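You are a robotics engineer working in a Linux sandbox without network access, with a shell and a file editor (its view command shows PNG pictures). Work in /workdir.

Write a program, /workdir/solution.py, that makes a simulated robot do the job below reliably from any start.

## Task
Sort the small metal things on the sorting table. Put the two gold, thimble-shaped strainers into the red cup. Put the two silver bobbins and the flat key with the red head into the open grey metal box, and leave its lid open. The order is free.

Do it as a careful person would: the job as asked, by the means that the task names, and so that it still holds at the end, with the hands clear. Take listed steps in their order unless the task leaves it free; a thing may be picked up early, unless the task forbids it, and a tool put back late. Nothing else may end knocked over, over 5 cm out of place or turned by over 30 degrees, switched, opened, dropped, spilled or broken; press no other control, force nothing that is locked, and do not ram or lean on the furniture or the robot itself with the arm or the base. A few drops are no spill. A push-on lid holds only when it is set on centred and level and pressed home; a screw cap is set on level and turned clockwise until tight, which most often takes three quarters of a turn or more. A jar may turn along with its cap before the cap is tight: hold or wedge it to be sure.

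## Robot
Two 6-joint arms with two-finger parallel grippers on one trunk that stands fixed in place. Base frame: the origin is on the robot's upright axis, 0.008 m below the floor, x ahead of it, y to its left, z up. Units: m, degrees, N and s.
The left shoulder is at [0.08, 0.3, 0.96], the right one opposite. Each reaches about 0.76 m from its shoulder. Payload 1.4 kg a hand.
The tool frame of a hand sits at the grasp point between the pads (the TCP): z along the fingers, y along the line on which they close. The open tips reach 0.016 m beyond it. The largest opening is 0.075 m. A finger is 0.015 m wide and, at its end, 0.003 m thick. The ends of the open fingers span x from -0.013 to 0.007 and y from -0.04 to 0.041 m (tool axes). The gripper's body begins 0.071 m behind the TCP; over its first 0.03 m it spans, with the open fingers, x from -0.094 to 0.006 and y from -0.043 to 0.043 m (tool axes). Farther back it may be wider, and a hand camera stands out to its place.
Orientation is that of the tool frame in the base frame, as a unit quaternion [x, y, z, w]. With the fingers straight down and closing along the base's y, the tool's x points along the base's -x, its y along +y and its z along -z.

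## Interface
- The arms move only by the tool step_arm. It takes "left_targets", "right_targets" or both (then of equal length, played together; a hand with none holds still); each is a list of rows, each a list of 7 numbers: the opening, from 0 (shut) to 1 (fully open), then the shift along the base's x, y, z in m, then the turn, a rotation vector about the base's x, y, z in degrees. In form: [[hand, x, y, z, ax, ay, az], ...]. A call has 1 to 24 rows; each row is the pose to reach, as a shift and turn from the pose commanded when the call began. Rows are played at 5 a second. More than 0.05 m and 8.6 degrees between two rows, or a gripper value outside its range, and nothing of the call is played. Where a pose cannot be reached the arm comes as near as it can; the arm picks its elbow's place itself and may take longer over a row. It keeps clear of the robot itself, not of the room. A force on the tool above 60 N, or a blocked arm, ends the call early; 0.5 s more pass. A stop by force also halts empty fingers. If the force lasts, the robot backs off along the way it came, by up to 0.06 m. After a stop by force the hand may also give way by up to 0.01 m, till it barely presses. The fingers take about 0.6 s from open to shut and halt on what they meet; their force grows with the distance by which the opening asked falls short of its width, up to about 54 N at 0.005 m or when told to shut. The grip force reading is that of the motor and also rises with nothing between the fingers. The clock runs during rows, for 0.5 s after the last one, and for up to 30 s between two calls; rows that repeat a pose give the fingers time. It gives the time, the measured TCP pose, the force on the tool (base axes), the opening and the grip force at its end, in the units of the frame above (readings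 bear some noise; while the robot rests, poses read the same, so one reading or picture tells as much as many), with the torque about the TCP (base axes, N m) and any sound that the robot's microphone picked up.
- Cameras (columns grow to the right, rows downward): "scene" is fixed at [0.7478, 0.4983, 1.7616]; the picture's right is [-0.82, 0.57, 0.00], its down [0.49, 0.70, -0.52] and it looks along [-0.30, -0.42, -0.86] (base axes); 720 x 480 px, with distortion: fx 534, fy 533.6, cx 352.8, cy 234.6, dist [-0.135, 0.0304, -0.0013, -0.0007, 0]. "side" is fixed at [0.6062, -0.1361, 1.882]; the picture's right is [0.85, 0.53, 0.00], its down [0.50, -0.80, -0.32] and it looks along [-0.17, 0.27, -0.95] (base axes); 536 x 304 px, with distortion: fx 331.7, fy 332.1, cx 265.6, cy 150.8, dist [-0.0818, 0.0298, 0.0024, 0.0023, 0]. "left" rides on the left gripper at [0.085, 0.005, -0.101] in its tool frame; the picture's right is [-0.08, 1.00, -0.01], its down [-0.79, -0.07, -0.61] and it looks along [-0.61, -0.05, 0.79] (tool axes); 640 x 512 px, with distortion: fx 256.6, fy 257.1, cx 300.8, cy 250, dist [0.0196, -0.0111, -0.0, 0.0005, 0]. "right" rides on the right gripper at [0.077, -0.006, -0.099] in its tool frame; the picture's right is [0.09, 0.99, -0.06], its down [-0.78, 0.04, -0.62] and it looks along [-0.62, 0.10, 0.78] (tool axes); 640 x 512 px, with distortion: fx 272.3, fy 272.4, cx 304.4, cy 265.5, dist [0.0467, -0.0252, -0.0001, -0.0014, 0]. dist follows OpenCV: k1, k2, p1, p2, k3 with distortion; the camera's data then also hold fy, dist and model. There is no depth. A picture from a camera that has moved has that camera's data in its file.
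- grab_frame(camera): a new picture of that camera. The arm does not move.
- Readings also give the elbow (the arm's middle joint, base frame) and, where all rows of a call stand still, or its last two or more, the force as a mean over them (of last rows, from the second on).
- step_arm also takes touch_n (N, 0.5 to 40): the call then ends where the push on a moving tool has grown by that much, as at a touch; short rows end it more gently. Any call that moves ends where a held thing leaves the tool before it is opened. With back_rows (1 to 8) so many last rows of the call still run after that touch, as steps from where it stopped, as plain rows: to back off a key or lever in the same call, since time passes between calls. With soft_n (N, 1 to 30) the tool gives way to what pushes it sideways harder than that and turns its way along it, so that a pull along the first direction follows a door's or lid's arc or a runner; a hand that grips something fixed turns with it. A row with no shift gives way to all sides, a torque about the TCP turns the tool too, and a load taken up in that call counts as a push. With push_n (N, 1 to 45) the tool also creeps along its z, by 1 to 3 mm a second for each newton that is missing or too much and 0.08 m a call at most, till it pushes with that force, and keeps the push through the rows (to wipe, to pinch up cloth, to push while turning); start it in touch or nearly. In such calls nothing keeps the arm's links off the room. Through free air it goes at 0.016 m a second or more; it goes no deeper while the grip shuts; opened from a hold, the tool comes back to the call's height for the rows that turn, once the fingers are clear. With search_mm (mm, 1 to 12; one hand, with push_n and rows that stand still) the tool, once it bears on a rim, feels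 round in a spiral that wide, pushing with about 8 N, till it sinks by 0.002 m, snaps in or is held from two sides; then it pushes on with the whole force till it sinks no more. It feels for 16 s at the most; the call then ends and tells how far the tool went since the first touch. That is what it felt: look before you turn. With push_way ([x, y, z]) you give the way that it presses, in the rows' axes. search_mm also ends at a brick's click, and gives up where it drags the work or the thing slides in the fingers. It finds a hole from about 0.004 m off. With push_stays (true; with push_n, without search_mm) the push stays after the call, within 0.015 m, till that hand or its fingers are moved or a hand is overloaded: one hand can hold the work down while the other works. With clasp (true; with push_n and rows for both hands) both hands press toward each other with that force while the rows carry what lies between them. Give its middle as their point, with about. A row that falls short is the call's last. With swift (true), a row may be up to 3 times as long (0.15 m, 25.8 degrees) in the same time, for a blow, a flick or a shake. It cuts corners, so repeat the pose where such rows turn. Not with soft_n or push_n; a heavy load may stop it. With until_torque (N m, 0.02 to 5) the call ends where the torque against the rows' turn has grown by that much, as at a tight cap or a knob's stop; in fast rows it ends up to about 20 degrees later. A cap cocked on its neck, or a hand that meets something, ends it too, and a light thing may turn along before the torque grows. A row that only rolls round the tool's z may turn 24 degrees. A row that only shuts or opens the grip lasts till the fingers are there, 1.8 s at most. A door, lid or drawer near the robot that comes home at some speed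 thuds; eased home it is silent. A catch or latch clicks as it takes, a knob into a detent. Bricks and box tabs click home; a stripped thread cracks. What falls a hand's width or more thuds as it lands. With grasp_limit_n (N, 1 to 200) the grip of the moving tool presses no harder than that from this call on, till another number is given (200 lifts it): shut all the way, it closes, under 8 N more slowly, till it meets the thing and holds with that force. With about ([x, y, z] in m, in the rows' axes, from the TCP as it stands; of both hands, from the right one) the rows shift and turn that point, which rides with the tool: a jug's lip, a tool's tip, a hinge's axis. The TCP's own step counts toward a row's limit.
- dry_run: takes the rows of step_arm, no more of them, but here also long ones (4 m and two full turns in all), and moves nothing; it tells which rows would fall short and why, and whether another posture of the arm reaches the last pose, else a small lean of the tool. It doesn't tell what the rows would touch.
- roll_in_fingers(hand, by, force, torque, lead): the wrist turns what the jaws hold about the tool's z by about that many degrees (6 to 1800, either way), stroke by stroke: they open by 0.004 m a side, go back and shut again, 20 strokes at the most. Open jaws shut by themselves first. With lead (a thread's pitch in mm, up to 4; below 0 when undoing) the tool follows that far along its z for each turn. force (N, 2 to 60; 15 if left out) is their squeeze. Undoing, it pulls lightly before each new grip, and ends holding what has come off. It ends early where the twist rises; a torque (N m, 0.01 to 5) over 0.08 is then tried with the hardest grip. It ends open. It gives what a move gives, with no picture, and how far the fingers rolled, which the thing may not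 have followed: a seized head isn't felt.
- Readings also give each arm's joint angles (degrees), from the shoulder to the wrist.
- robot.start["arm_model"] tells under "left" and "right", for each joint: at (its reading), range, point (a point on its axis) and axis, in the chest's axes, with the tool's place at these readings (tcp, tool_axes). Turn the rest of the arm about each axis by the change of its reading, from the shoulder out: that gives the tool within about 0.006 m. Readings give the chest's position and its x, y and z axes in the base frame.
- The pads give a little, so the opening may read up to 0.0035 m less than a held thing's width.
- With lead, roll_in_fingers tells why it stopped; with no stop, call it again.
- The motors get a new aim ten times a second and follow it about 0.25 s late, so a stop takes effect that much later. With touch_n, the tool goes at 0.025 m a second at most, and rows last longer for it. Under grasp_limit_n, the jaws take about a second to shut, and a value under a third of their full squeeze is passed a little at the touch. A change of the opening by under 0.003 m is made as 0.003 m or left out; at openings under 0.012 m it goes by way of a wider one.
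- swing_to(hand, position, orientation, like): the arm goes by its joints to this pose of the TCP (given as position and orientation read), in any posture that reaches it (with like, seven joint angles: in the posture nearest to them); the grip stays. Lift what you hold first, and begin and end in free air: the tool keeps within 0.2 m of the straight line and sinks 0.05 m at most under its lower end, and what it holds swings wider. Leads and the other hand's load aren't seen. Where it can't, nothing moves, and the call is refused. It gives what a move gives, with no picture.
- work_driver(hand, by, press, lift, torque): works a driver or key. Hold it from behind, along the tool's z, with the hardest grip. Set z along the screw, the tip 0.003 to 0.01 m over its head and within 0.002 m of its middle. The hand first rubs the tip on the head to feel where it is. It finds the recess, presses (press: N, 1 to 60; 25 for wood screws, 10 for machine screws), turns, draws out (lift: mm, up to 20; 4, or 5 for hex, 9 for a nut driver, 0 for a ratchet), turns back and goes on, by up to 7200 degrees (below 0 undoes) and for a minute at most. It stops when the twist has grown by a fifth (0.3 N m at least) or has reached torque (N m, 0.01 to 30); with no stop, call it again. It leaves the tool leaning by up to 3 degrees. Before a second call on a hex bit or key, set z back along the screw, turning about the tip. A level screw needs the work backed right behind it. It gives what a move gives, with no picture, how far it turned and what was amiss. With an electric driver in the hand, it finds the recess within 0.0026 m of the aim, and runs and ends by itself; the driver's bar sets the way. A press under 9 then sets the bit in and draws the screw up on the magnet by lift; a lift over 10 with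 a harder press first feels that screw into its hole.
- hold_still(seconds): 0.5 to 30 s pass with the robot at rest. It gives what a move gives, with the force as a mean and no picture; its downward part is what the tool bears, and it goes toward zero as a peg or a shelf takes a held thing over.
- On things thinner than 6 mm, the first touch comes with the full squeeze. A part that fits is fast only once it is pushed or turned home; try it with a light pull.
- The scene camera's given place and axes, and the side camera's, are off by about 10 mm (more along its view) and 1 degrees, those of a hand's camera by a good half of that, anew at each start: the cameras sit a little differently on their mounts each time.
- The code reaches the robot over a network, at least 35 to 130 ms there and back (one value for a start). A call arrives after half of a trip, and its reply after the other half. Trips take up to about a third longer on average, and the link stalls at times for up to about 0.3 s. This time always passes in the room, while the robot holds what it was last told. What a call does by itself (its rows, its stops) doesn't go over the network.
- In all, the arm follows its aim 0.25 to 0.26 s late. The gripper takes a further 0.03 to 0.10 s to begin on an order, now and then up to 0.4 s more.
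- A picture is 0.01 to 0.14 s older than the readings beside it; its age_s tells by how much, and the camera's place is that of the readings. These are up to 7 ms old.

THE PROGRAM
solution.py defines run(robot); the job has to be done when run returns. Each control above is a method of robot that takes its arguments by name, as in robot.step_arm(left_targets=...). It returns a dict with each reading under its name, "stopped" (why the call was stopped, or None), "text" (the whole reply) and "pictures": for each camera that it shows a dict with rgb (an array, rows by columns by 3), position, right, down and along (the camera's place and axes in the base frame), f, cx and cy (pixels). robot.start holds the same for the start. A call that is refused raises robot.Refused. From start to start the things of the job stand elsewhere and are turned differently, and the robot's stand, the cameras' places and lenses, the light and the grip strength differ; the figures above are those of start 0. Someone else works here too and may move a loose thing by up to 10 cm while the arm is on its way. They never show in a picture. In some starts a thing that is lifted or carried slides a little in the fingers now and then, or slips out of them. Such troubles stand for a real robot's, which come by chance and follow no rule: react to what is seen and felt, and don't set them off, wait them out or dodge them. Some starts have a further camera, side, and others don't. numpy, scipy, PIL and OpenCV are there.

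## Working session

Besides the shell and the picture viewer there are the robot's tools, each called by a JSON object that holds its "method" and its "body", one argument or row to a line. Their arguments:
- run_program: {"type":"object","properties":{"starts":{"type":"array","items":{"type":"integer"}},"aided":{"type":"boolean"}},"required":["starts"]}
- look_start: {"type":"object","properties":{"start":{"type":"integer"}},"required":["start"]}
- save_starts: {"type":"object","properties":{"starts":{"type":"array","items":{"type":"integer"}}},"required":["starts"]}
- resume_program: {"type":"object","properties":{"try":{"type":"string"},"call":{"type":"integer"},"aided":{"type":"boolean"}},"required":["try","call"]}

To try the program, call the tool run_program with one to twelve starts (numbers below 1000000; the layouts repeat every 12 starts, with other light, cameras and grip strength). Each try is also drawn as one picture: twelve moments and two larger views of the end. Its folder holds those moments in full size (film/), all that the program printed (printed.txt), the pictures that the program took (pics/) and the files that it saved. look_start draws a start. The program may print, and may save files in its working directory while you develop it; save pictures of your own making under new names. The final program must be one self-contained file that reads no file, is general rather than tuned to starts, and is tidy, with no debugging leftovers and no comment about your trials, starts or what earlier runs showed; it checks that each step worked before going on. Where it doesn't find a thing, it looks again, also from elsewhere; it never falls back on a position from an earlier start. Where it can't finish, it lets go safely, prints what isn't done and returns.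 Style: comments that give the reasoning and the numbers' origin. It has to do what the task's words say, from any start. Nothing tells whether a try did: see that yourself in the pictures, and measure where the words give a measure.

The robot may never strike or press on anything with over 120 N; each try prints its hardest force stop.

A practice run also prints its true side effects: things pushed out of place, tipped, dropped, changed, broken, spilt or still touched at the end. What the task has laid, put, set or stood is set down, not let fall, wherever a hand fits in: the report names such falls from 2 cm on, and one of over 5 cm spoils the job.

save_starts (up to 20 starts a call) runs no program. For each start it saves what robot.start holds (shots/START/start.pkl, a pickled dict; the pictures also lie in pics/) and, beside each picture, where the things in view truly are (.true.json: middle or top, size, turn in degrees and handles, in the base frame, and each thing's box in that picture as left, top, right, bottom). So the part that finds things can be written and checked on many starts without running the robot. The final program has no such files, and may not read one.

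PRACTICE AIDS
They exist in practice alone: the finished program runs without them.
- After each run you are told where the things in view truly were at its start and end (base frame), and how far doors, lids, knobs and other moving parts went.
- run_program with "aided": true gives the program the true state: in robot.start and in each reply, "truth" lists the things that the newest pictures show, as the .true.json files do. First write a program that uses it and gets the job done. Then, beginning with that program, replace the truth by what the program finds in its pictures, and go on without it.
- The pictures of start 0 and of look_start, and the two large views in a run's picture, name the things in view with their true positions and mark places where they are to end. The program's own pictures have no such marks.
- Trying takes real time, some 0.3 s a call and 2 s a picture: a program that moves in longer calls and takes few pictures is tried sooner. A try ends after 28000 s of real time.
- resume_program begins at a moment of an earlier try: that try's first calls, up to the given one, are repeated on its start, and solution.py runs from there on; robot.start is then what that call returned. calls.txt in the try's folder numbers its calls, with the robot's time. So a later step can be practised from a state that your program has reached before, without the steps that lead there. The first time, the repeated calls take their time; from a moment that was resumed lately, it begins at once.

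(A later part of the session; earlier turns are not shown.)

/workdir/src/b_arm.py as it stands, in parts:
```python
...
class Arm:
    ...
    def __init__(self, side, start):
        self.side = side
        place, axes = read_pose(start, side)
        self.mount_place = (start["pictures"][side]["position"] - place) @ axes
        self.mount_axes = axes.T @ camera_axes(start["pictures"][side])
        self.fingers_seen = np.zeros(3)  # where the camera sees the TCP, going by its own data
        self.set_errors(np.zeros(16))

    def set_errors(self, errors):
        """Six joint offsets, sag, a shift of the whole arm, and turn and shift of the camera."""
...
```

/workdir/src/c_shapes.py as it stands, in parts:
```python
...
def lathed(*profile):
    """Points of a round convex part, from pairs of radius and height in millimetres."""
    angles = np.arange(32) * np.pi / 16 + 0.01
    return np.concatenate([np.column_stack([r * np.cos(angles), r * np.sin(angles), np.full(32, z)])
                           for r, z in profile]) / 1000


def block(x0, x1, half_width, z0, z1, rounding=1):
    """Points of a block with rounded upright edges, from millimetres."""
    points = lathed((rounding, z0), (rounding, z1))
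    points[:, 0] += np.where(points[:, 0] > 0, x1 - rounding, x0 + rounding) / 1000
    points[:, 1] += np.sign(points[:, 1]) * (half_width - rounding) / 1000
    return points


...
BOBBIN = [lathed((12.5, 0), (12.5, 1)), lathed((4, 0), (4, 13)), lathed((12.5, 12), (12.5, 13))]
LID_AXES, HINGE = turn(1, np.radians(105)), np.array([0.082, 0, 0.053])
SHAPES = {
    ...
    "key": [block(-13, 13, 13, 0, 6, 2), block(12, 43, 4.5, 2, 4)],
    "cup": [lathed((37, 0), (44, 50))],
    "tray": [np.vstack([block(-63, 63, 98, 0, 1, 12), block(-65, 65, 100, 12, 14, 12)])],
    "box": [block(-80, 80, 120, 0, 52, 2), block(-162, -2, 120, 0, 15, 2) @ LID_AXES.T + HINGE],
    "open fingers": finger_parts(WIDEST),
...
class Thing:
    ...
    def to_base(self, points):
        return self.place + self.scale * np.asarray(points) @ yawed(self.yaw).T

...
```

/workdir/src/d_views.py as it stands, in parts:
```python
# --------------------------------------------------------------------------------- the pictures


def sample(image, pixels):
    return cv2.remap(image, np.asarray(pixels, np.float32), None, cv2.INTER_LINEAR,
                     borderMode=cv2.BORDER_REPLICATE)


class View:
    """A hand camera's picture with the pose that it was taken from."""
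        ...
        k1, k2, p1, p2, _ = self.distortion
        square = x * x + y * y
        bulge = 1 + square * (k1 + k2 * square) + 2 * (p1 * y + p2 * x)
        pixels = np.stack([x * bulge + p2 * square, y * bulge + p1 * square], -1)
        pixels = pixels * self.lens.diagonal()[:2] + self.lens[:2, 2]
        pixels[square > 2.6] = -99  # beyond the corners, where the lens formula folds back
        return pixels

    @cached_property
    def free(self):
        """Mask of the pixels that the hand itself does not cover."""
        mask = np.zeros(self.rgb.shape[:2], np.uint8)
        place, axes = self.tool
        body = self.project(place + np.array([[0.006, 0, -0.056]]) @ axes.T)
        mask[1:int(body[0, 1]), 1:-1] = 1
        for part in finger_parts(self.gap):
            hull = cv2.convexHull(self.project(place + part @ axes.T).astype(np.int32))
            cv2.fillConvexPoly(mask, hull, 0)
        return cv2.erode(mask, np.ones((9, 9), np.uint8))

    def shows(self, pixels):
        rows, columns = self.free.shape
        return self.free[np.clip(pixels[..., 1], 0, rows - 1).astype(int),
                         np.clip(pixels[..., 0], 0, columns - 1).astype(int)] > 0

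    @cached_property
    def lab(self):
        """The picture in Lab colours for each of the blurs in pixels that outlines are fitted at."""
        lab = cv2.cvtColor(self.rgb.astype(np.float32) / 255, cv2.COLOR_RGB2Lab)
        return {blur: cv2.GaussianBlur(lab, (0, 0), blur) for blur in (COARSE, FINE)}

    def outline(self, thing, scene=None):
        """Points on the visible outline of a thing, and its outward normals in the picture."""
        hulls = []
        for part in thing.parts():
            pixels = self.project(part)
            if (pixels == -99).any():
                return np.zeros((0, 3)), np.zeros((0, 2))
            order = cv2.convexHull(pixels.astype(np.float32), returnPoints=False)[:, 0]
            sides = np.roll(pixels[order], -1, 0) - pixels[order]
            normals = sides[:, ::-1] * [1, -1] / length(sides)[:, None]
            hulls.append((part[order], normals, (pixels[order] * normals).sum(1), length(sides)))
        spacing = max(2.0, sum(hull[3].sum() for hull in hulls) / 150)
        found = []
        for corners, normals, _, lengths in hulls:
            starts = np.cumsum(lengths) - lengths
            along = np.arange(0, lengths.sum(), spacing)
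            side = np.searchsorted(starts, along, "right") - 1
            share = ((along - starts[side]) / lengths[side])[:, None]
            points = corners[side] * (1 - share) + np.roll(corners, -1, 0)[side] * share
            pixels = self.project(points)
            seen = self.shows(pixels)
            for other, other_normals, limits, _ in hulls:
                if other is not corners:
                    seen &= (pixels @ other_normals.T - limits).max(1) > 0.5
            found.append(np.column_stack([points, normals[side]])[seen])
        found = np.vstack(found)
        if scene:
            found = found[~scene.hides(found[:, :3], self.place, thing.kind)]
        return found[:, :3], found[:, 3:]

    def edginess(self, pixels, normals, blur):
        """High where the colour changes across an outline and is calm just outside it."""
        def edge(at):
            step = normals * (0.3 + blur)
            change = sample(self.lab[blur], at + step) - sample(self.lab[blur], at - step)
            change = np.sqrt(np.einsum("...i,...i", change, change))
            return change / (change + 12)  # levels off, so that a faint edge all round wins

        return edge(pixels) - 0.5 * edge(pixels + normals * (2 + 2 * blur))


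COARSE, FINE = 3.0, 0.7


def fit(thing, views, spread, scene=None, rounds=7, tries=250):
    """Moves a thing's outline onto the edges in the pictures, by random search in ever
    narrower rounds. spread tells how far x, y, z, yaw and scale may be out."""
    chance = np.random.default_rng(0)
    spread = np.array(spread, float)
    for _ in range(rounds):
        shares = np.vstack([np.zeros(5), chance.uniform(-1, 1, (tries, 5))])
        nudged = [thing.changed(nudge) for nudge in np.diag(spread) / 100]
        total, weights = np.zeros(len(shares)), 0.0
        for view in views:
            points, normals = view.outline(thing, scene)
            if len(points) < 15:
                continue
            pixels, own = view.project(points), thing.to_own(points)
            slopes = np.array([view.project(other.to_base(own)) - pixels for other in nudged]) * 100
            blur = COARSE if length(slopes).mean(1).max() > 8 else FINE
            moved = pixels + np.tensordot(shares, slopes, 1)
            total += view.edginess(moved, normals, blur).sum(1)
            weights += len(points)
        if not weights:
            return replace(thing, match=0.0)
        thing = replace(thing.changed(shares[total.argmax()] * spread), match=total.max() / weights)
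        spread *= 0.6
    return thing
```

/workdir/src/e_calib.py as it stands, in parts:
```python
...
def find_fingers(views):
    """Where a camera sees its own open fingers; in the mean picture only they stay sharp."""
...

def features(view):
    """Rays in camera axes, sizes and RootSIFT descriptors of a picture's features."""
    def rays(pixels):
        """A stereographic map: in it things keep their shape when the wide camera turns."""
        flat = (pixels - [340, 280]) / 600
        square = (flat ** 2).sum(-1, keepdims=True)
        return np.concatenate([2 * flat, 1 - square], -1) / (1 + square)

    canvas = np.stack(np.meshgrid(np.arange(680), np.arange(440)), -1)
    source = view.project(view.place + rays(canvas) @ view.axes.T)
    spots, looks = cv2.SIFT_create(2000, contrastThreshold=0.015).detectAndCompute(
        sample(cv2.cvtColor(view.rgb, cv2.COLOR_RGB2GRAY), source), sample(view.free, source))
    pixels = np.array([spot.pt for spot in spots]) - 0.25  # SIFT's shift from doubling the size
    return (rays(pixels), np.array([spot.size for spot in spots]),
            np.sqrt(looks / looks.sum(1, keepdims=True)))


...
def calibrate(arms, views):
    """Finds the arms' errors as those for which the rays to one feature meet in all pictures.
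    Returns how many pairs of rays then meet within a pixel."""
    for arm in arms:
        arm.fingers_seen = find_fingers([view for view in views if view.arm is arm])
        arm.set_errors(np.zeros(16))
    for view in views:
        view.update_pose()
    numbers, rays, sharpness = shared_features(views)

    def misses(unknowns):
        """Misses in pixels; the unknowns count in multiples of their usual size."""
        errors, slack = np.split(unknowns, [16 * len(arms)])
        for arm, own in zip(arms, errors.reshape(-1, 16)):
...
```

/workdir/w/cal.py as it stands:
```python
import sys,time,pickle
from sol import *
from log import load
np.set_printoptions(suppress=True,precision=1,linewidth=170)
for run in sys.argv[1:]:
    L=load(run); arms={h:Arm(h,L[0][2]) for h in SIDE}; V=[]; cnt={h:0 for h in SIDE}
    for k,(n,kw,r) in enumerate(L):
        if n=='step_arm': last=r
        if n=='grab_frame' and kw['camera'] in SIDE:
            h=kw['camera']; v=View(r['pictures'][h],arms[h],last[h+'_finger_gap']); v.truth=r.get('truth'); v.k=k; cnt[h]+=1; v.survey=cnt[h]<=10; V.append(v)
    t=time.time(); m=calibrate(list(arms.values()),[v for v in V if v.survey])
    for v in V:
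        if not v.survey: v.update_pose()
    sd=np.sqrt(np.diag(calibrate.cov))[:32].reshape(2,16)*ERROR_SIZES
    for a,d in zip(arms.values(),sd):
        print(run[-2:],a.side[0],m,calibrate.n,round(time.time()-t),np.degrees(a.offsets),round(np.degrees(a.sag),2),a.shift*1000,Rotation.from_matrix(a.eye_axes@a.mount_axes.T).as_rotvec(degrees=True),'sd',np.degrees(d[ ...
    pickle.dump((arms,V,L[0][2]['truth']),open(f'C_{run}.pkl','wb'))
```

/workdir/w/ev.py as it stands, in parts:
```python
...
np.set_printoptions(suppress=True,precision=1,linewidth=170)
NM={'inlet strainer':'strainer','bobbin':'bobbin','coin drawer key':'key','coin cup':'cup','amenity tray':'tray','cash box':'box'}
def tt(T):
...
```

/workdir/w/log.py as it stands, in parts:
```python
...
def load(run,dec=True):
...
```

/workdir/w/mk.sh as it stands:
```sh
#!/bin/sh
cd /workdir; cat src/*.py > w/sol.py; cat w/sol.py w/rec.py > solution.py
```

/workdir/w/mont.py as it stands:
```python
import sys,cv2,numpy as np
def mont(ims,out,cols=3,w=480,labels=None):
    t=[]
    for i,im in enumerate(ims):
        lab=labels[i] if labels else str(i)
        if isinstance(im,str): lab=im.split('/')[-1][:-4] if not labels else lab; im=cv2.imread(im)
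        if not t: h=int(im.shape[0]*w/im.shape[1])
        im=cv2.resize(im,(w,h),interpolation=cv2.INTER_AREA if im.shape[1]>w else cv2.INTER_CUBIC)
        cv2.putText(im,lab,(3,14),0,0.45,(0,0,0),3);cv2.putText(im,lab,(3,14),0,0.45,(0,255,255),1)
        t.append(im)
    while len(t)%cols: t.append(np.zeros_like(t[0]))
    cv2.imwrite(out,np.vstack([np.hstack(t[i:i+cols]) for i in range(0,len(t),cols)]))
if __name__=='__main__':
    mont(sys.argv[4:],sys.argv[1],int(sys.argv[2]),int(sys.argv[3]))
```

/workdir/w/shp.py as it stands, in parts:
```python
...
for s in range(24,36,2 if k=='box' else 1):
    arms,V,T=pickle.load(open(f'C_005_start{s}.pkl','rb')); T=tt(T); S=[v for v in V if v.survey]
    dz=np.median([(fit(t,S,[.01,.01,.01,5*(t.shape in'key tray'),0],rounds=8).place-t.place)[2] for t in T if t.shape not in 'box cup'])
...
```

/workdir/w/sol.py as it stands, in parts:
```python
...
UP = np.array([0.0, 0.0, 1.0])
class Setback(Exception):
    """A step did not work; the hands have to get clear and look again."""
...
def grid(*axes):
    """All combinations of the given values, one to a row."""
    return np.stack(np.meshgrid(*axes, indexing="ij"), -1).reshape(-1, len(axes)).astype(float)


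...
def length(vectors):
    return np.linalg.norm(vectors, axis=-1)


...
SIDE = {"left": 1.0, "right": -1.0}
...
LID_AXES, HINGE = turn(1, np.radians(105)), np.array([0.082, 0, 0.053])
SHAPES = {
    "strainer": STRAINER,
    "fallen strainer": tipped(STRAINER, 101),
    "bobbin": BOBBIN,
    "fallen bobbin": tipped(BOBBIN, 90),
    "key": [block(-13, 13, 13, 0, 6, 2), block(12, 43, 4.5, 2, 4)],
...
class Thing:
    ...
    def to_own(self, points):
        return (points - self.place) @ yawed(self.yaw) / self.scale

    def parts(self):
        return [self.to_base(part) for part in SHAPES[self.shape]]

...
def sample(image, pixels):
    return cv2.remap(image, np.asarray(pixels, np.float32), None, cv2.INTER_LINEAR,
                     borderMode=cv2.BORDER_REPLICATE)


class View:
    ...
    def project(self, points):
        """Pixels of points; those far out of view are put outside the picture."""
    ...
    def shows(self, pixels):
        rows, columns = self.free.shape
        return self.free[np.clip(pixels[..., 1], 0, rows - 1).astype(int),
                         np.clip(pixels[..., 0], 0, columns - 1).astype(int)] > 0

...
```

```bash
cd /workdir; python - <<'EOF'
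s=open('src/c_shapes.py').read()
s=s.replace("np.array([0.082, 0, 0.053])","np.array([0.084, 0, 0.054])").replace("lathed((37, 0), (44, 50))","lathed((37.5, 0), (45, 50.5))").replace("[block(-80, 80, 120, 0, 52, 2), block(-162, -2, 120, 0, 15, 2) @","[block(-78, 78, 120, 0, 49, 7), block(-156, 0, 120, 0, 23, 7) @")
open('src/c_shapes.py','w').write(s)
EOF
w/mk.sh; cd w; cat > t4.py <<'EOF'
from ev import *
from mont import mont
import warnings; warnings.simplefilter('ignore')
ims=[]
for s in range(24,36):
    arms,V,T=pickle.load(open(f'C_005_start{s}.pkl','rb')); T=tt(T); S=[v for v in V if v.survey]
    z=T[0].place[2]; xs=np.arange(.9,.3,-.002); ys=np.arange(.6,-.45,-.002); P=grid(xs,ys,[z+.005]).reshape(len(xs),len(ys),3)
    O=[]
    for h in SIDE:
        o=[]
        for v in S:
            if v.arm.side!=h: continue
            u=v.project(P); o.append(np.where(v.shows(u)[...,None],sample(v.rgb,u),np.nan))
        px=np.vstack([v.rgb[v.free>0][::17] for v in S if v.arm.side==h]).astype(float); px=px[(px.max(1)<245)&(px.min(1)>80)]
        wb=np.median(px/px.mean(1,keepdims=True),0); O+=[a/wb for a in o]
        out=f'{s} {h[0]} wb{np.int32(wb*100)}'
        for nm,t,loc in(('cup',T[3],[0,0,.025]),('key',T[4],[0,0,.006]),('tray',T[7],[0,0,.004]),('collar',T[5],None),('mesh',T[5],[0,0,.025]),('box',T[2],[0,0,.02]),('table',T[5],[.0,.05,0])):
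            C=[]
            for v in S:
                if v.arm.side!=h: continue
                d=(v.place-t.place)*[1,1,0]
                u=v.project(np.array([t.to_base(loc) if loc else t.place+d/length(d)*.016+[0,0,.002]]))
                if v.shows(u)[0]: C.append(sample(v.rgb,u[None])[0,0]/wb)
            if C:
                hsv=cv2.cvtColor(np.float32([C]),cv2.COLOR_RGB2HSV)[0]; hsv[:,0]=(hsv[:,0]+180)%360-180
                out+=f' {nm}{np.int32(np.median(hsv,0)*[1,100,1]).tolist()}'.replace(', ',' ')
        print(out)
    ims.append(np.uint8(np.clip(np.nan_to_num(np.nanmedian(O,0)),0,255))[:,:,::-1].copy())
mont(ims,'m.png',4,480)
EOF
python t4.py
```

```text
24 l wb[105  97  97] cup[-3 89 161] key[-9 54 239] tray[20 40 185] collar[44 81 155] mesh[47 15 172] box[-137 9 215] table[-49 8 135]
24 r wb[101  99  98] cup[1 68 208] key[-8 26 247] tray[22 38 239] collar[43 64 178] mesh[45 14 202] box[-133 3 258] table[39 6 196]
25 l wb[103 102  94] cup[4 93 136] key[0 48 218] tray[24 27 192] collar[44 73 149] mesh[44 15 152] box[-134 9 206] table[-32 0 225]
25 r wb[108 102  88] cup[-5 82 191] key[-9 40 225] tray[19 32 214] collar[38 66 175] mesh[42 12 178] box[-132 7 245] table[-158 5 248]
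26 l wb[114  98  86] cup[1 91 130] key[0 64 217] tray[22 35 136] collar[46 90 123] mesh[42 14 166] box[-134 10 193] table[-60 7 233]
26 r wb[105 100  93] cup[0 85 125] key[-3 38 192] tray[34 37 102] collar[45 78 123] mesh[44 14 142] box[-134 9 203] table[-2 0 213]
27 l wb[ 97 103  98] cup[2 79 141] key[0 56 239] tray[26 39 163] collar[47 71 125] mesh[33 9 182] box[-133 11 211] table[31 2 224]
27 r wb[ 97 101 101] cup[-6 76 148] key[-9 48 227] tray[20 25 160] collar[42 73 149] mesh[45 10 140] box[-137 10 230] table[31 2 225]
28 l wb[106 100  93] cup[0 74 173] key[-10 35 239] tray[18 27 200] collar[40 62 135] mesh[44 5 191] box[-138 10 227] table[-156 1 243]
28 r wb[105  98  96] cup[5 92 188] key[-10 14 237] tray[22 32 235] collar[41 59 198] mesh[60 9 224] box[-136 9 261] table[-164 9 265]
29 l wb[104 100  95] cup[6 75 150] key[-4 57 242] tray[38 34 95] collar[41 53 120] mesh[45 7 198] box[-134 7 193] table[37 4 238]
29 r wb[106 102  90] cup[5 93 151] key[-6 40 232] tray[34 45 129] collar[42 61 179] mesh[41 7 188] box[-131 7 221] table[82 3 246]
30 l wb[101 102  95] cup[0 85 162] key[-8 54 236] tray[23 29 174] collar[43 69 151] mesh[35 9 205] box[-134 9 216] table[-45 2 253]
30 r wb[ 98 103  97] cup[-1 80 161] key[-8 41 240] tray[20 27 209] collar[42 69 164] mesh[39 15 161] box[-134 7 233] table[-47 5 257]
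31 l wb[102 103  93] cup[3 93 150] key[0 58 237] tray[26 47 142] collar[46 78 128] mesh[45 10 172] box[-136 10 179] table[49 1 214]
31 r wb[108  99  91] cup[6 86 157] key[1 36 216] tray[26 40 175] collar[46 71 157] mesh[50 18 140] box[-136 8 208] table[39 2 213]
32 l wb[109  97  92] cup[5 82 138] key[-4 55 189] tray[20 36 146] collar[43 67 116] mesh[42 12 149] box[-134 9 171] table[95 1 201]
32 r wb[103 101  94] cup[7 76 170] key[-8 26 232] tray[19 29 191] collar[43 66 141] mesh[40 12 174] box[-131 5 227] table[-133 2 247]
33 l wb[103 100  96] cup[7 77 140] key[-1 40 210] tray[28 42 156] collar[42 45 143] mesh[43 9 172] box[-130 8 209] table[57 0 219]
33 r wb[ 99  96 103] cup[6 89 153] key[-2 39 232] tray[25 34 192] collar[44 71 145] mesh[47 19 183] box[-136 8 237] table[39 2 248]
34 l wb[103 104  92] cup[-1 79 152] key[4 47 229] tray[27 47 167] collar[43 65 135] mesh[44 15 157] box[-133 10 205] table[-96 2 239]
34 r wb[100  98 100] cup[-2 80 188] key[4 45 246] tray[23 32 219] collar[42 67 185] mesh[46 10 198] box[-130 8 247] table[115 2 257]
35 l wb[103  98  97] cup[2 76 160] key[-8 45 229] tray[25 55 155] collar[39 56 175] mesh[51 10 214] box[-136 9 230] table[34 1 245]
35 r wb[101 105  93] cup[9 77 174] key[0 40 219] tray[18 22 188] collar[45 72 173] mesh[44 12 189] box[-132 9 229] table[-7 2 234]
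```

View /workdir/w/m.png

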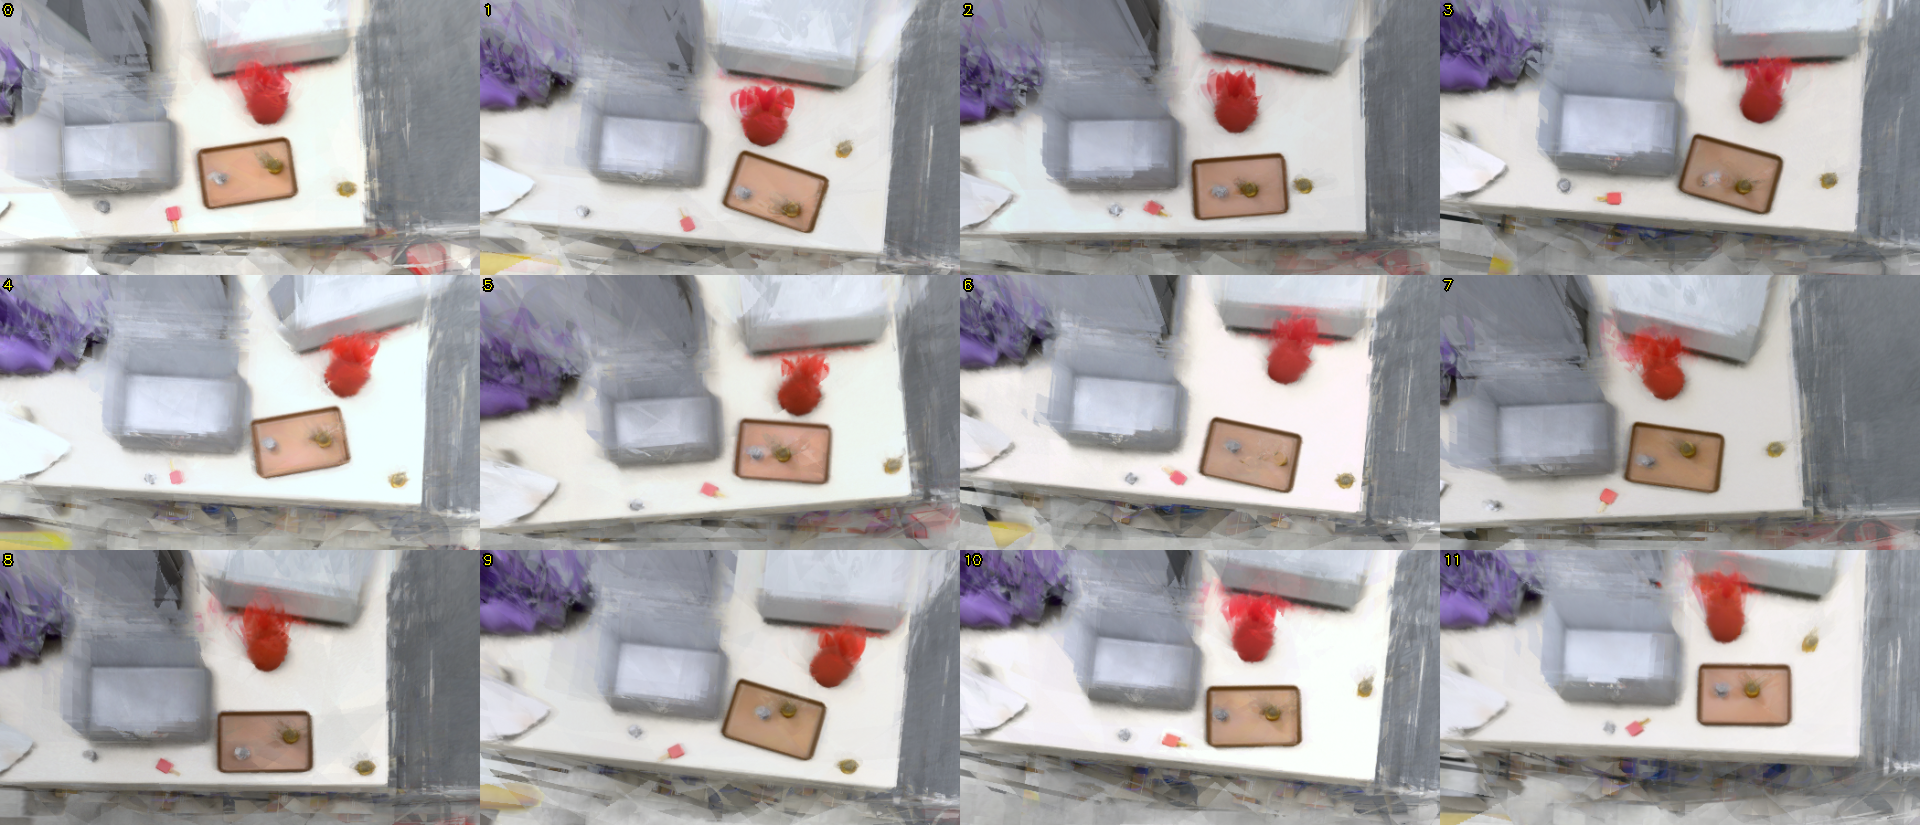

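```bash
cd /workdir; python - <<'EOF'
s=open('src/d_views.py').read()
old=s[s.index('    def outline('):s.index('    def edginess')]
new='''    @cached_property
    def hsv(self):
        return cv2.cvtColor((self.rgb / self.arm.white).astype(np.float32), cv2.COLOR_RGB2HSV)

    def has_colour(self, kind, pixels):
        hue, saturation, _ = np.moveaxis(sample(self.hsv, pixels.round()), -1, 0)
        first, last, least, most = COLOURS[kind]
        return ((hue - first) % 360 <= last - first) & (saturation >= least) & (saturation <= most)

    def outline(self, thing, scene=None):
        """Points on the visible outline of a thing, and its outward normals in the picture."""
        def flat(points):
            local = (points - self.place) @ self.axes
            return self.lens[0, 0] * local[:, :2] / local[:, 2:]

        hulls = []
        for part in thing.parts():
            if ((part - self.place) @ self.axes[:, 2]).min() < 0.02:
                return np.zeros((0, 3)), np.zeros((0, 2))
            corners = part[cv2.convexHull(flat(part).astype(np.float32), returnPoints=False)[:, 0]]
            sides = flat(np.roll(corners, -1, 0)) - flat(corners)
            normals = sides[:, ::-1] * [1, -1] / length(sides)[:, None]
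            hulls.append((corners, normals, (flat(corners) * normals).sum(1), length(sides)))
        spacing = np.clip(sum(hull[3].sum() for hull in hulls) / 150, 2, 8)
        found = []
        for corners, normals, _, lengths in hulls:
            starts = np.cumsum(lengths) - lengths
            along = np.arange(0, lengths.sum(), spacing)
            side = np.searchsorted(starts, along, "right") - 1
            share = ((along - starts[side]) / lengths[side])[:, None]
            points = corners[side] * (1 - share) + np.roll(corners, -1, 0)[side] * share
            seen = self.shows(self.project(points))
            for other, other_normals, limits, _ in hulls:
                if other is not corners:
                    seen &= (flat(points) @ other_normals.T - limits).max(1) > 0.5
            found.append(np.column_stack([points, normals[side]])[seen])
        found = np.vstack(found)
        if scene:
            found = found[~scene.hides(found[:, :3], self.place, thing.kind)]
        return found[:, :3], found[:, 3:]

'''
s=s.replace(old,new)
s=s.replace('''

COARSE, FINE = 3.0, 0.7
''','')
s=s.replace('''the pictures


def sample''','''the pictures

COARSE, FINE = 3.0, 0.7  # blurs in pixels at which outlines are fitted
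# Ranges of hue and saturation once the camera's colour cast is taken out.
COLOURS = {"cup": (-20, 14, 0.5, 1), "key": (-25, 11, 0.2, 1), "tray": (13, 42, 0.18, 1),
           "strainer": (35, 65, 0.35, 1), "box": (200, 250, 0.04, 0.25), "bobbin": (0, 360, 0, 0.22)}


def sample''')
s=s.replace('''        """The picture in Lab colours for each of the blurs in pixels that outlines are fitted at."""\n''','')
open('src/d_views.py','w').write(s)
s=open('src/e_calib.py').read()
s=s.replace('''def features(view):''','''def colour_cast(views):
    """The middling colour of well-lit pixels, in a room that is mostly white and grey."""
    colours = np.vstack([view.rgb[view.free > 0][::17] for view in views]).astype(float)
    colours = colours[(colours.max(1) < 245) & (colours.min(1) > 60)]
    return np.median(colours / colours.mean(1, keepdims=True), 0)


def features(view):''')
s=s.replace('''        arm.fingers_seen = find_fingers([view for view in views if view.arm is arm])
''','''        own = [view for view in views if view.arm is arm]
        arm.fingers_seen, arm.white = find_fingers(own), colour_cast(own)
''')
open('src/e_calib.py','w').write(s)
s=open('src/b_arm.py').read()
s=s.replace('''        self.set_errors(np.zeros(16))
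''','''        self.white = np.ones(3)
        self.set_errors(np.zeros(16))
''')
open('src/b_arm.py','w').write(s)
EOF
cat > src/f_scene.py <<'EOF'
# ------------------------------------------------------------------------------------ the table

CELL = 0.004
SEARCH_X, SEARCH_Y = np.arange(0.25, 0.9, CELL), np.arange(-0.65, 0.65, CELL)  # the arms' reach
HOME = {"strainer": "cup", "key": "box", "bobbin": "box"}
WANTED = {"strainer": 2, "key": 1, "bobbin": 2}
# Yaws from which an outline is tried. The box faces the robot, or it would hide its own floor.
YAWS = {"key": range(0, 360, 30), "fallen strainer": range(0, 360, 30),
        "fallen bobbin": range(0, 180, 45), "tray": range(0, 180, 30), "box": range(-30, 31, 15)}
# Half length, half width and corner radius of a vessel's wall at its foot, its outward slope,
# its height and the height of its floor.
WALLS = {"box": (0.077, 0.119, 0.006, 0.0, 0.05, 0.002),
         "cup": (0.036, 0.036, 0.036, 0.15, 0.0505, 0.003),
         "tray": (0.061, 0.096, 0.01, 0.15, 0.014, 0.004)}
SEEN = 0.24  # a true outline matches by 0.3 to 0.6, a false one by about 0.15


def plan_distance(points, half_x, half_y, rounding):
    """Signed distance from a rectangle with rounded corners."""
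    x, y = np.abs(points[..., 0]) - half_x + rounding, np.abs(points[..., 1]) - half_y + rounding
    return corner_distance(x, y) - rounding


def corner_distance(a, b):
    """Signed distance from where two signed distances, square to each other, are both negative."""
    return np.hypot(np.maximum(a, 0), np.maximum(b, 0)) + np.minimum(np.maximum(a, b), 0)


def wall_distance(vessel, points):
    *plan, slope, height, _ = WALLS[vessel.kind]
    own = vessel.to_own(points)
    across = np.abs(plan_distance(own, *plan) - slope * np.clip(own[..., 2], 0, height)) - 0.0015
    distance = corner_distance(across, own[..., 2] - height)
    if vessel.kind == "box":
        lid = (own - HINGE) @ LID_AXES - [-0.078, 0, 0.016]
        lock = length(own - [-0.076, 0, 0.035]) - 0.012
        lid = corner_distance(plan_distance(lid, 0.08, 0.12, 0), np.abs(lid[..., 2]) - 0.016)
        distance = np.minimum.reduce([distance, lid, lock])
    return distance * vessel.scale


def thing_distance(thing, points):
    own, distances = thing.to_own(points), []
    for part in SHAPES[thing.shape]:
        half = np.ptp(part, axis=0) / 2
        local = own - part.min(0) - half
        flat = plan_distance(local, half[0], half[1], 0.002 if thing.shape in YAWS else half[0])
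        distances.append(corner_distance(flat, np.abs(local[..., 2]) - half[2]))
    return np.min(distances, 0)


def inside(vessel, points):
    return plan_distance(vessel.to_own(points), *WALLS[vessel.kind][:3]) < 0


class Scene:
    """The table's height, and the vessels and small things on it as last seen."""

    def __init__(self, views):
        self.vessels, self.things = {}, []
        # Only at the right height do all pictures put the flat tray in the same place.
        heights = np.arange(0.75, 0.95, 0.01)
        votes = [self.votes("tray", views, height) for height in heights]
        self.table = heights[np.argmax([(each ** 3).sum() / (each.sum() + 1) for each in votes])]
        trays = self.search("tray", views, height_spread=0.015)
        if not trays:
            raise Setback("the tray is not to be seen")
        self.table = trays[0].place[2]

    def floor(self, points):
        height = np.full(np.shape(points)[:-1], self.table)
        for kind, vessel in self.vessels.items():
            height += inside(vessel, points) * WALLS[kind][-1]
        return height

    def distance(self, points, but=None):
        """Distance to the nearest wall or thing."""
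        return np.min([wall_distance(vessel, points) for vessel in self.vessels.values()]
                      + [thing_distance(thing, points) for thing in self.things if thing is not but],
                      axis=0)

    def hides(self, points, eye, but=None):
        """Which points the box or the cup hides from a camera."""
        ways = (eye - points) / length(eye - points)[..., None]
        rays = points[..., None, :] + np.arange(0.005, 0.15, 0.005)[:, None] * ways[..., None, :]
        hidden = np.zeros(ways.shape[:-1], bool)
        for kind in self.vessels.keys() - {"tray", but}:
            hidden |= (wall_distance(self.vessels[kind], rays) < 0.001).any(-1)
        return hidden

    def is_home(self, thing):
        return bool(inside(self.vessels[HOME[thing.kind]], thing.place))

    @staticmethod
    def votes(kind, views, height):
        """For each cell of the table, the share of the pictures that show a kind's colour there."""
        cells = grid(SEARCH_X, SEARCH_Y, [height]).reshape(len(SEARCH_X), -1, 3)
        votes, voters = 0.0, 0.1 * len(views)
        for view in views:
            pixels = view.project(cells)
            shown = view.shows(pixels)
            vote = shown & view.has_colour(kind, pixels)
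            if kind == "bobbin":  # it has no colour of its own, but stands out from what is round it
                top = sample(view.rgb, pixels)
                contrast = length(top.astype(float) - cv2.medianBlur(top, 19))
                vote = vote * np.clip(contrast / 40, 0, 1)
            votes, voters = votes + vote, voters + shown
        return votes / voters

    def settled(self, thing, views, reach, height_spread=0.0):
        """A thing fitted to the pictures within some reach of its place, on what it stands on."""
        small = thing.kind in HOME
        for share in (1, 0.2):
            if small:
                thing = replace(thing, place=np.append(thing.place[:2], self.floor(thing.place)))
            spread = [reach, reach, height_spread, 15 * (thing.shape in YAWS),
                      0.08 * (not small and len(views) > 5)]  # size takes views from all round
            thing = fit(thing, views, share * np.array(spread), self, rounds=4 if small else 7)
        return thing

    def search(self, kind, views, near=None, height_spread=0.0):
        """All that looks like a thing of this kind, the best match first."""
        half = np.ptp(SHAPES[kind][0][:, 0]) / 2
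        votes = ndimage.gaussian_filter(self.votes(kind, views, self.table + 0.007), half / CELL / 2)
        peaks = (votes == ndimage.maximum_filter(votes, round(2 * half / CELL))) & (votes > 0.08)
        rows, columns = np.nonzero(peaks)
        places = np.column_stack([SEARCH_X[rows], SEARCH_Y[columns], np.full(len(rows), self.table)])
        places = places[np.argsort(-votes[peaks])]
        if near is not None:
            places = places[length(places - near) < 0.15]  # things are moved by 0.1 m at most
        if kind in HOME:
            places[:, 2] = self.floor(places)
        found = []
        for place in places[:12 if kind == "bobbin" else 5]:
            showing = [view for view in views if view.shows(view.project(place[None]))[0]]
            nearest = sorted(showing, key=lambda view: length(view.place - place))[:8]
            reach = 0.012 + half / 2
            for shape in SHAPES.keys() & {kind, f"fallen {kind}"}:
                starts = [fit(Thing(shape, place, yaw), nearest[:4],
                              [reach, reach, 0, 15 * (shape in YAWS), 0], self, rounds=3, tries=120)
                          for yaw in YAWS.get(shape, [0])]
                start = max(starts, key=lambda thing: thing.match)
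                found.append(self.settled(start, nearest, reach / 2, height_spread))
        self.last = found #DEV
        return sorted((thing for thing in found if thing.match > SEEN), key=lambda t: -t.match)

    def has_room(self, thing, but=None):
        """Whether a thing could be there, or whether that place is known to be something else."""
        return self.distance(thing.place + 0.004 * UP, but) > 0.006

    def find_all(self, views):
        for kind in WALLS:
            found = self.search(kind, views)
            if not found:
                raise Setback(f"the {kind} is not to be seen")
            self.vessels[kind] = found[0]
        self.things = []
        for kind, count in WANTED.items():
            for thing in self.search(kind, views):
                if self.has_room(thing) and sum(t.kind == kind for t in self.things) < count:
                    self.things.append(thing)


EOF
w/mk.sh; cd w; export OMP_NUM_THREADS=1 OPENBLAS_NUM_THREADS=1; (python cal.py 005_start{24..29} > o1 2>&1 & python cal.py 005_start{30..35} > o2 2>&1; wait)
cat > det.py <<'EOF'
from ev import *
for run in sys.argv[1:]:
    arms,V,T=pickle.load(open(f'C_{run}.pkl','rb')); T=tt(T); S=[v for v in V if v.survey]; t0=time.time()
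    sc=Scene(S); out=f'{run[-2:]} z{(sc.table-T[0].place[2])*1000:.1f}'
    for kind in list(WALLS)+list(WANTED):
        t1=time.time(); f=sc.search(kind,S); L=sorted(sc.last,key=lambda t:-t.match); got=[]
        if kind in WALLS: sc.vessels[kind]=L[0]; got=L[:1]; rest=[t for t in L if length(t.place-L[0].place)>.03]
        else:
            for t in L:
                if sc.has_room(t) and len(got)<WANTED[kind]: sc.things.append(t); got.append(t)
            rest=[t for t in L if sc.has_room(t)]
        out+=f' |{kind[:3]}'
        for t in got:
            alt=[u.match for u in L if u.shape!=t.shape and length(u.place-t.place)<.03]
            out+=f' {"F"*(t.shape!=kind)}{min(length((t.place-u.place)[:2]) for u in T if u.kind==kind)*1000:.0f}mm {t.match*100:.0f}'+(f'/{max(alt)*100:.0f}' if alt else '')
        out+=f' ({rest[0].match*100:.0f})' if rest else ''
    print(out,f'{time.time()-t0:.0f}s',flush=True)
EOF
(python det.py 005_start{24..29} > o1 2>&1 & python det.py 005_start{30..35} > o2 2>&1; wait); cat o1 o2
```

```text
24 z-2.2 |box 790mm 17 (17) |cup 4mm 53 (21) |tra 3mm 53 (39) |str F623mm 55/37 2mm 53/26 (38) |key 1mm 52 (34) |bob 1mm 44/21 1mm 42/21 (24) 11s
25 z-5.3 |box 0mm 30 (17) |cup 1mm 56 (10) |tra 1mm 55 (19) |str 1mm 58/28 0mm 38/21 (18) |key 1mm 45 (35) |bob 0mm 37/21 98mm 20/35 (17) 9s
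26 z-5.0 |box 386mm 23 (20) |cup 1mm 54 (24) |tra 3mm 48 (13) |str 2mm 55/27 1mm 38/21 (29) |key 1mm 49 (37) |bob 2mm 39/24 2mm 36/20 (25) 11s
27 z-4.7 |box 793mm 17 (16) |cup 2mm 57 (21) |tra 2mm 52 |str 2mm 49/27 F288mm 37/21 (36) |key 711mm 55 (53) |bob 2mm 43/26 115mm 41/30 (23) 9s
28 z-5.6 |box 481mm 24 (24) |cup 6mm 46 (18) |tra 5mm 46 (21) |str 3mm 51/25 1mm 37/23 (31) |key 2mm 55 (47) |bob 2mm 42/18 2mm 28/20 (21) 9s
29 z-3.9 |box 1mm 28 (17) |cup 4mm 52 (28) |tra 2mm 48 (13) |str 1mm 49/27 1mm 39/17 (24) |key 1mm 41 (35) |bob 0mm 35/23 1mm 32/20 (26) 10s
30 z-5.9 |box 2mm 30 (23) |cup 5mm 53 (23) |tra 1mm 55 |str 1mm 46/26 69mm 28 (20) |key 2mm 50 (42) |bob 1mm 39/26 1mm 35/21 (28) 9s
31 z-5.9 |box 4mm 27 (21) |cup 1mm 56 (14) |tra 1mm 52 |str 0mm 49/25 1mm 32/20 (26) |key 2mm 42 (37) |bob 74mm 30 281mm 25 (20) 10s
32 z-3.4 |box 390mm 21 (18) |cup 1mm 59 (17) |tra 0mm 53 (24) |str 1mm 57/26 1mm 38/21 (18) |key 0mm 47 (38) |bob 1mm 40/29 1mm 40/20 (26) 10s
33 z-5.7 |box 2mm 30 (22) |cup 1mm 61 (19) |tra 1mm 54 (21) |str 0mm 52/28 1mm 43/27 (20) |key 2mm 42 (30) |bob 0mm 41/25 F270mm 26/23 (25) 9s
34 z-5.5 |box 2mm 33 (24) |cup 2mm 54 (22) |tra 1mm 54 |str 2mm 62/36 0mm 44/21 (24) |key 310mm 38 (33) |bob 1mm 37/24 339mm 19/12 (17) 9s
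35 z-4.5 |box 2mm 28 (22) |cup 3mm 59 (10) |tra 2mm 56 (15) |str 2mm 56/31 1mm 43/23 (13) |key 1mm 47 (39) |bob 1mm 40/24 0mm 35/26 (27) 9s
```

```bash
cd /workdir; python - <<'EOF'
s=open('src/f_scene.py').read()
s=s.replace('''        self.vessels, self.things = {}, []
''','''        self.vessels, self.things, self.on_table = {}, [], True
''')
s=s.replace('''        self.table = trays[0].place[2]

''','''        self.table = trays[0].place[2]
        self.on_table = self.table_top(views, trays[0])

    def table_top(self, views, tray):
        """Mask of the cells on the table: the hull of the even area that the tray lies on."""
        cells = cells_at(self.table)
        beside = np.abs(plan_distance(tray.to_own(cells), *WALLS["tray"][:3]) - 0.025) < 0.01
        votes, voters = 0, 1
        for view in views:
            pixels = view.project(cells)
            shown, colours = view.shows(pixels), sample(view.lab[FINE], pixels)
            if (shown & beside).sum() > 0.3 * beside.sum():
                alike = length(colours - np.median(colours[shown & beside], 0)) < 9
                votes, voters = votes + (shown & alike), voters + shown
        areas, _ = ndimage.label(ndimage.binary_opening(votes > 0.55 * voters, iterations=2))
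        area = areas == 1 + np.bincount(areas[beside], minlength=2)[1:].argmax()
        if not area.any():
            raise Setback("the table is not to be seen")
        top = np.zeros(area.shape, np.uint8)
        cv2.fillConvexPoly(top, cv2.convexHull(cv2.findNonZero(area.astype(np.uint8))), 1)
        return ndimage.binary_dilation(top, iterations=2)

''')
s=s.replace('''        cells = grid(SEARCH_X, SEARCH_Y, [height]).reshape(len(SEARCH_X), -1, 3)
''','''        cells = cells_at(height)
''')
s=s.replace('''def plan_distance''','''def cells_at(height):
    return grid(SEARCH_X, SEARCH_Y, [height]).reshape(len(SEARCH_X), -1, 3)


def plan_distance''',1)
s=s.replace('''        votes = ndimage.gaussian_filter(self.votes(kind, views, self.table + 0.007), half / CELL / 2)
''','''        votes = self.votes(kind, views, self.table + 0.007) * self.on_table
        votes = ndimage.gaussian_filter(votes, half / CELL / 2)
''')
s=s.replace('''        rows, columns = np.nonzero(peaks)
        places = np.column_stack([SEARCH_X[rows], SEARCH_Y[columns], np.full(len(rows), self.table)])
        places = places[np.argsort(-votes[peaks])]
''','''        places = cells_at(self.table)[peaks][np.argsort(-votes[peaks])]
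''')
open('src/f_scene.py','w').write(s)
s=open('src/d_views.py').read()
s=s.replace('''        total, weights = np.zeros(len(shares)), 0.0
''','''        total, count = np.zeros(len(shares)), 15  # a scrap of an outline counts for little
''').replace('''            weights += len(points)
        if not weights:
            return replace(thing, match=0.0)
''','''            count += len(points)
''').replace('total.max() / weights','total.max() / count')
open('src/d_views.py','w').write(s)
EOF
w/mk.sh; cd w; export OMP_NUM_THREADS=1 OPENBLAS_NUM_THREADS=1
cat > t5.py <<'EOF'
from ev import *
from mont import mont
ims=[]
for s in range(24,36):
    arms,V,T=pickle.load(open(f'C_005_start{s}.pkl','rb')); T=tt(T); S=[v for v in V if v.survey]
    sc=Scene(S); v={k:sc.votes(k,S,sc.table+.007) for k in COLOURS}
    im=np.uint8(np.clip(np.stack([v['box']*.6+v['bobbin']*1.5,v['bobbin']*1.5+v['strainer'],v['key']+v['strainer']],-1),0,1)*255)
    cv2.drawContours(im,cv2.findContours(np.uint8(sc.on_table),cv2.RETR_LIST,cv2.CHAIN_APPROX_NONE)[0],-1,(0,255,0),1); ims.append(im[::-1,::-1].copy())
mont(ims,'m.png',4,480)
EOF
python t5.py; (python det.py 005_start{24..29} > o1 2>&1 & python det.py 005_start{30..35} > o2 2>&1; wait); cat o1 o2
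```

```text
24 z-2.2 |box 152mm 17 (16) |cup 4mm 52 (14) |tra 3mm 53 |str 2mm 50/24 1mm 37/20 (25) |key 1mm 50 (33) |bob 1mm 42/20 1mm 40/20 (23) 9s
25 z-5.3 |box 0mm 30 (20) |cup 1mm 56 |tra 1mm 54 |str 1mm 56/27 0mm 37/20 (29) |key 1mm 44 (35) |bob 0mm 35/21 98mm 19/31 (16) 10s
26 z-5.0 |box 1mm 27 |cup 1mm 53 (10) |tra 3mm 47 |str 2mm 53/26 1mm 36/21 (28) |key 1mm 47 (37) |bob 2mm 37/23 2mm 34/19 (23) 9s
27 z-4.7 |box 268mm 17 (11) |cup 2mm 56 |tra 2mm 51 |str 2mm 47/26 1mm 35/18 |key 542mm 29 |bob 382mm 22/15 142mm 18/20 (17) 8s
28 z-5.6 |box 449mm 15 (13) |cup 5mm 47 |tra 5mm 45 |str 3mm 49/24 1mm 36/22 |key 2mm 54 (19) |bob 2mm 27/19 F186mm 23/19 (18) 8s
29 z-3.9 |box 1mm 28 (13) |cup 4mm 51 |tra 2mm 47 |str 1mm 47/26 1mm 38/17 (23) |key 1mm 40 (31) |bob 1mm 31/19 153mm 24/19 (21) 9s
30 z-5.9 |box 2mm 29 (18) |cup 5mm 52 (15) |tra 1mm 54 |str 1mm 44/25 69mm 27 (26) |key 2mm 48 (37) |bob 1mm 37/25 1mm 34/20 (26) 8s
31 z-5.9 |box 438mm 20 (18) |cup 1mm 55 (15) |tra 1mm 51 |str 0mm 47/24 1mm 31/19 (25) |key 2mm 40 (23) |bob 1mm 33/27 74mm 28/14 (24) 8s
32 z-3.4 |box 483mm 20 (17) |cup 1mm 57 |tra 1mm 52 |str 1mm 37 284mm 24 (21) |key |bob F304mm 19/14 F306mm 18/0 (18) 8s
33 z-5.7 |box 2mm 30 (21) |cup 1mm 60 |tra 1mm 53 |str 0mm 50/27 1mm 41/26 (26) |key 2mm 41 (21) |bob 0mm 39/24 F300mm 23/21 (23) 8s
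34 z-5.5 |box 2mm 32 (21) |cup 2mm 53 |tra 1mm 53 |str 2mm 59/35 0mm 43/20 (23) |key 261mm 31 |bob 1mm 36/23 230mm 21/13 (18) 8s
35 z-4.5 |box 435mm 21 (19) |cup 3mm 58 |tra 2mm 55 |str 2mm 53/29 1mm 42/23 (24) |key 1mm 46 (27) |bob 1mm 38/23 0mm 33/25 (25) 9s
```

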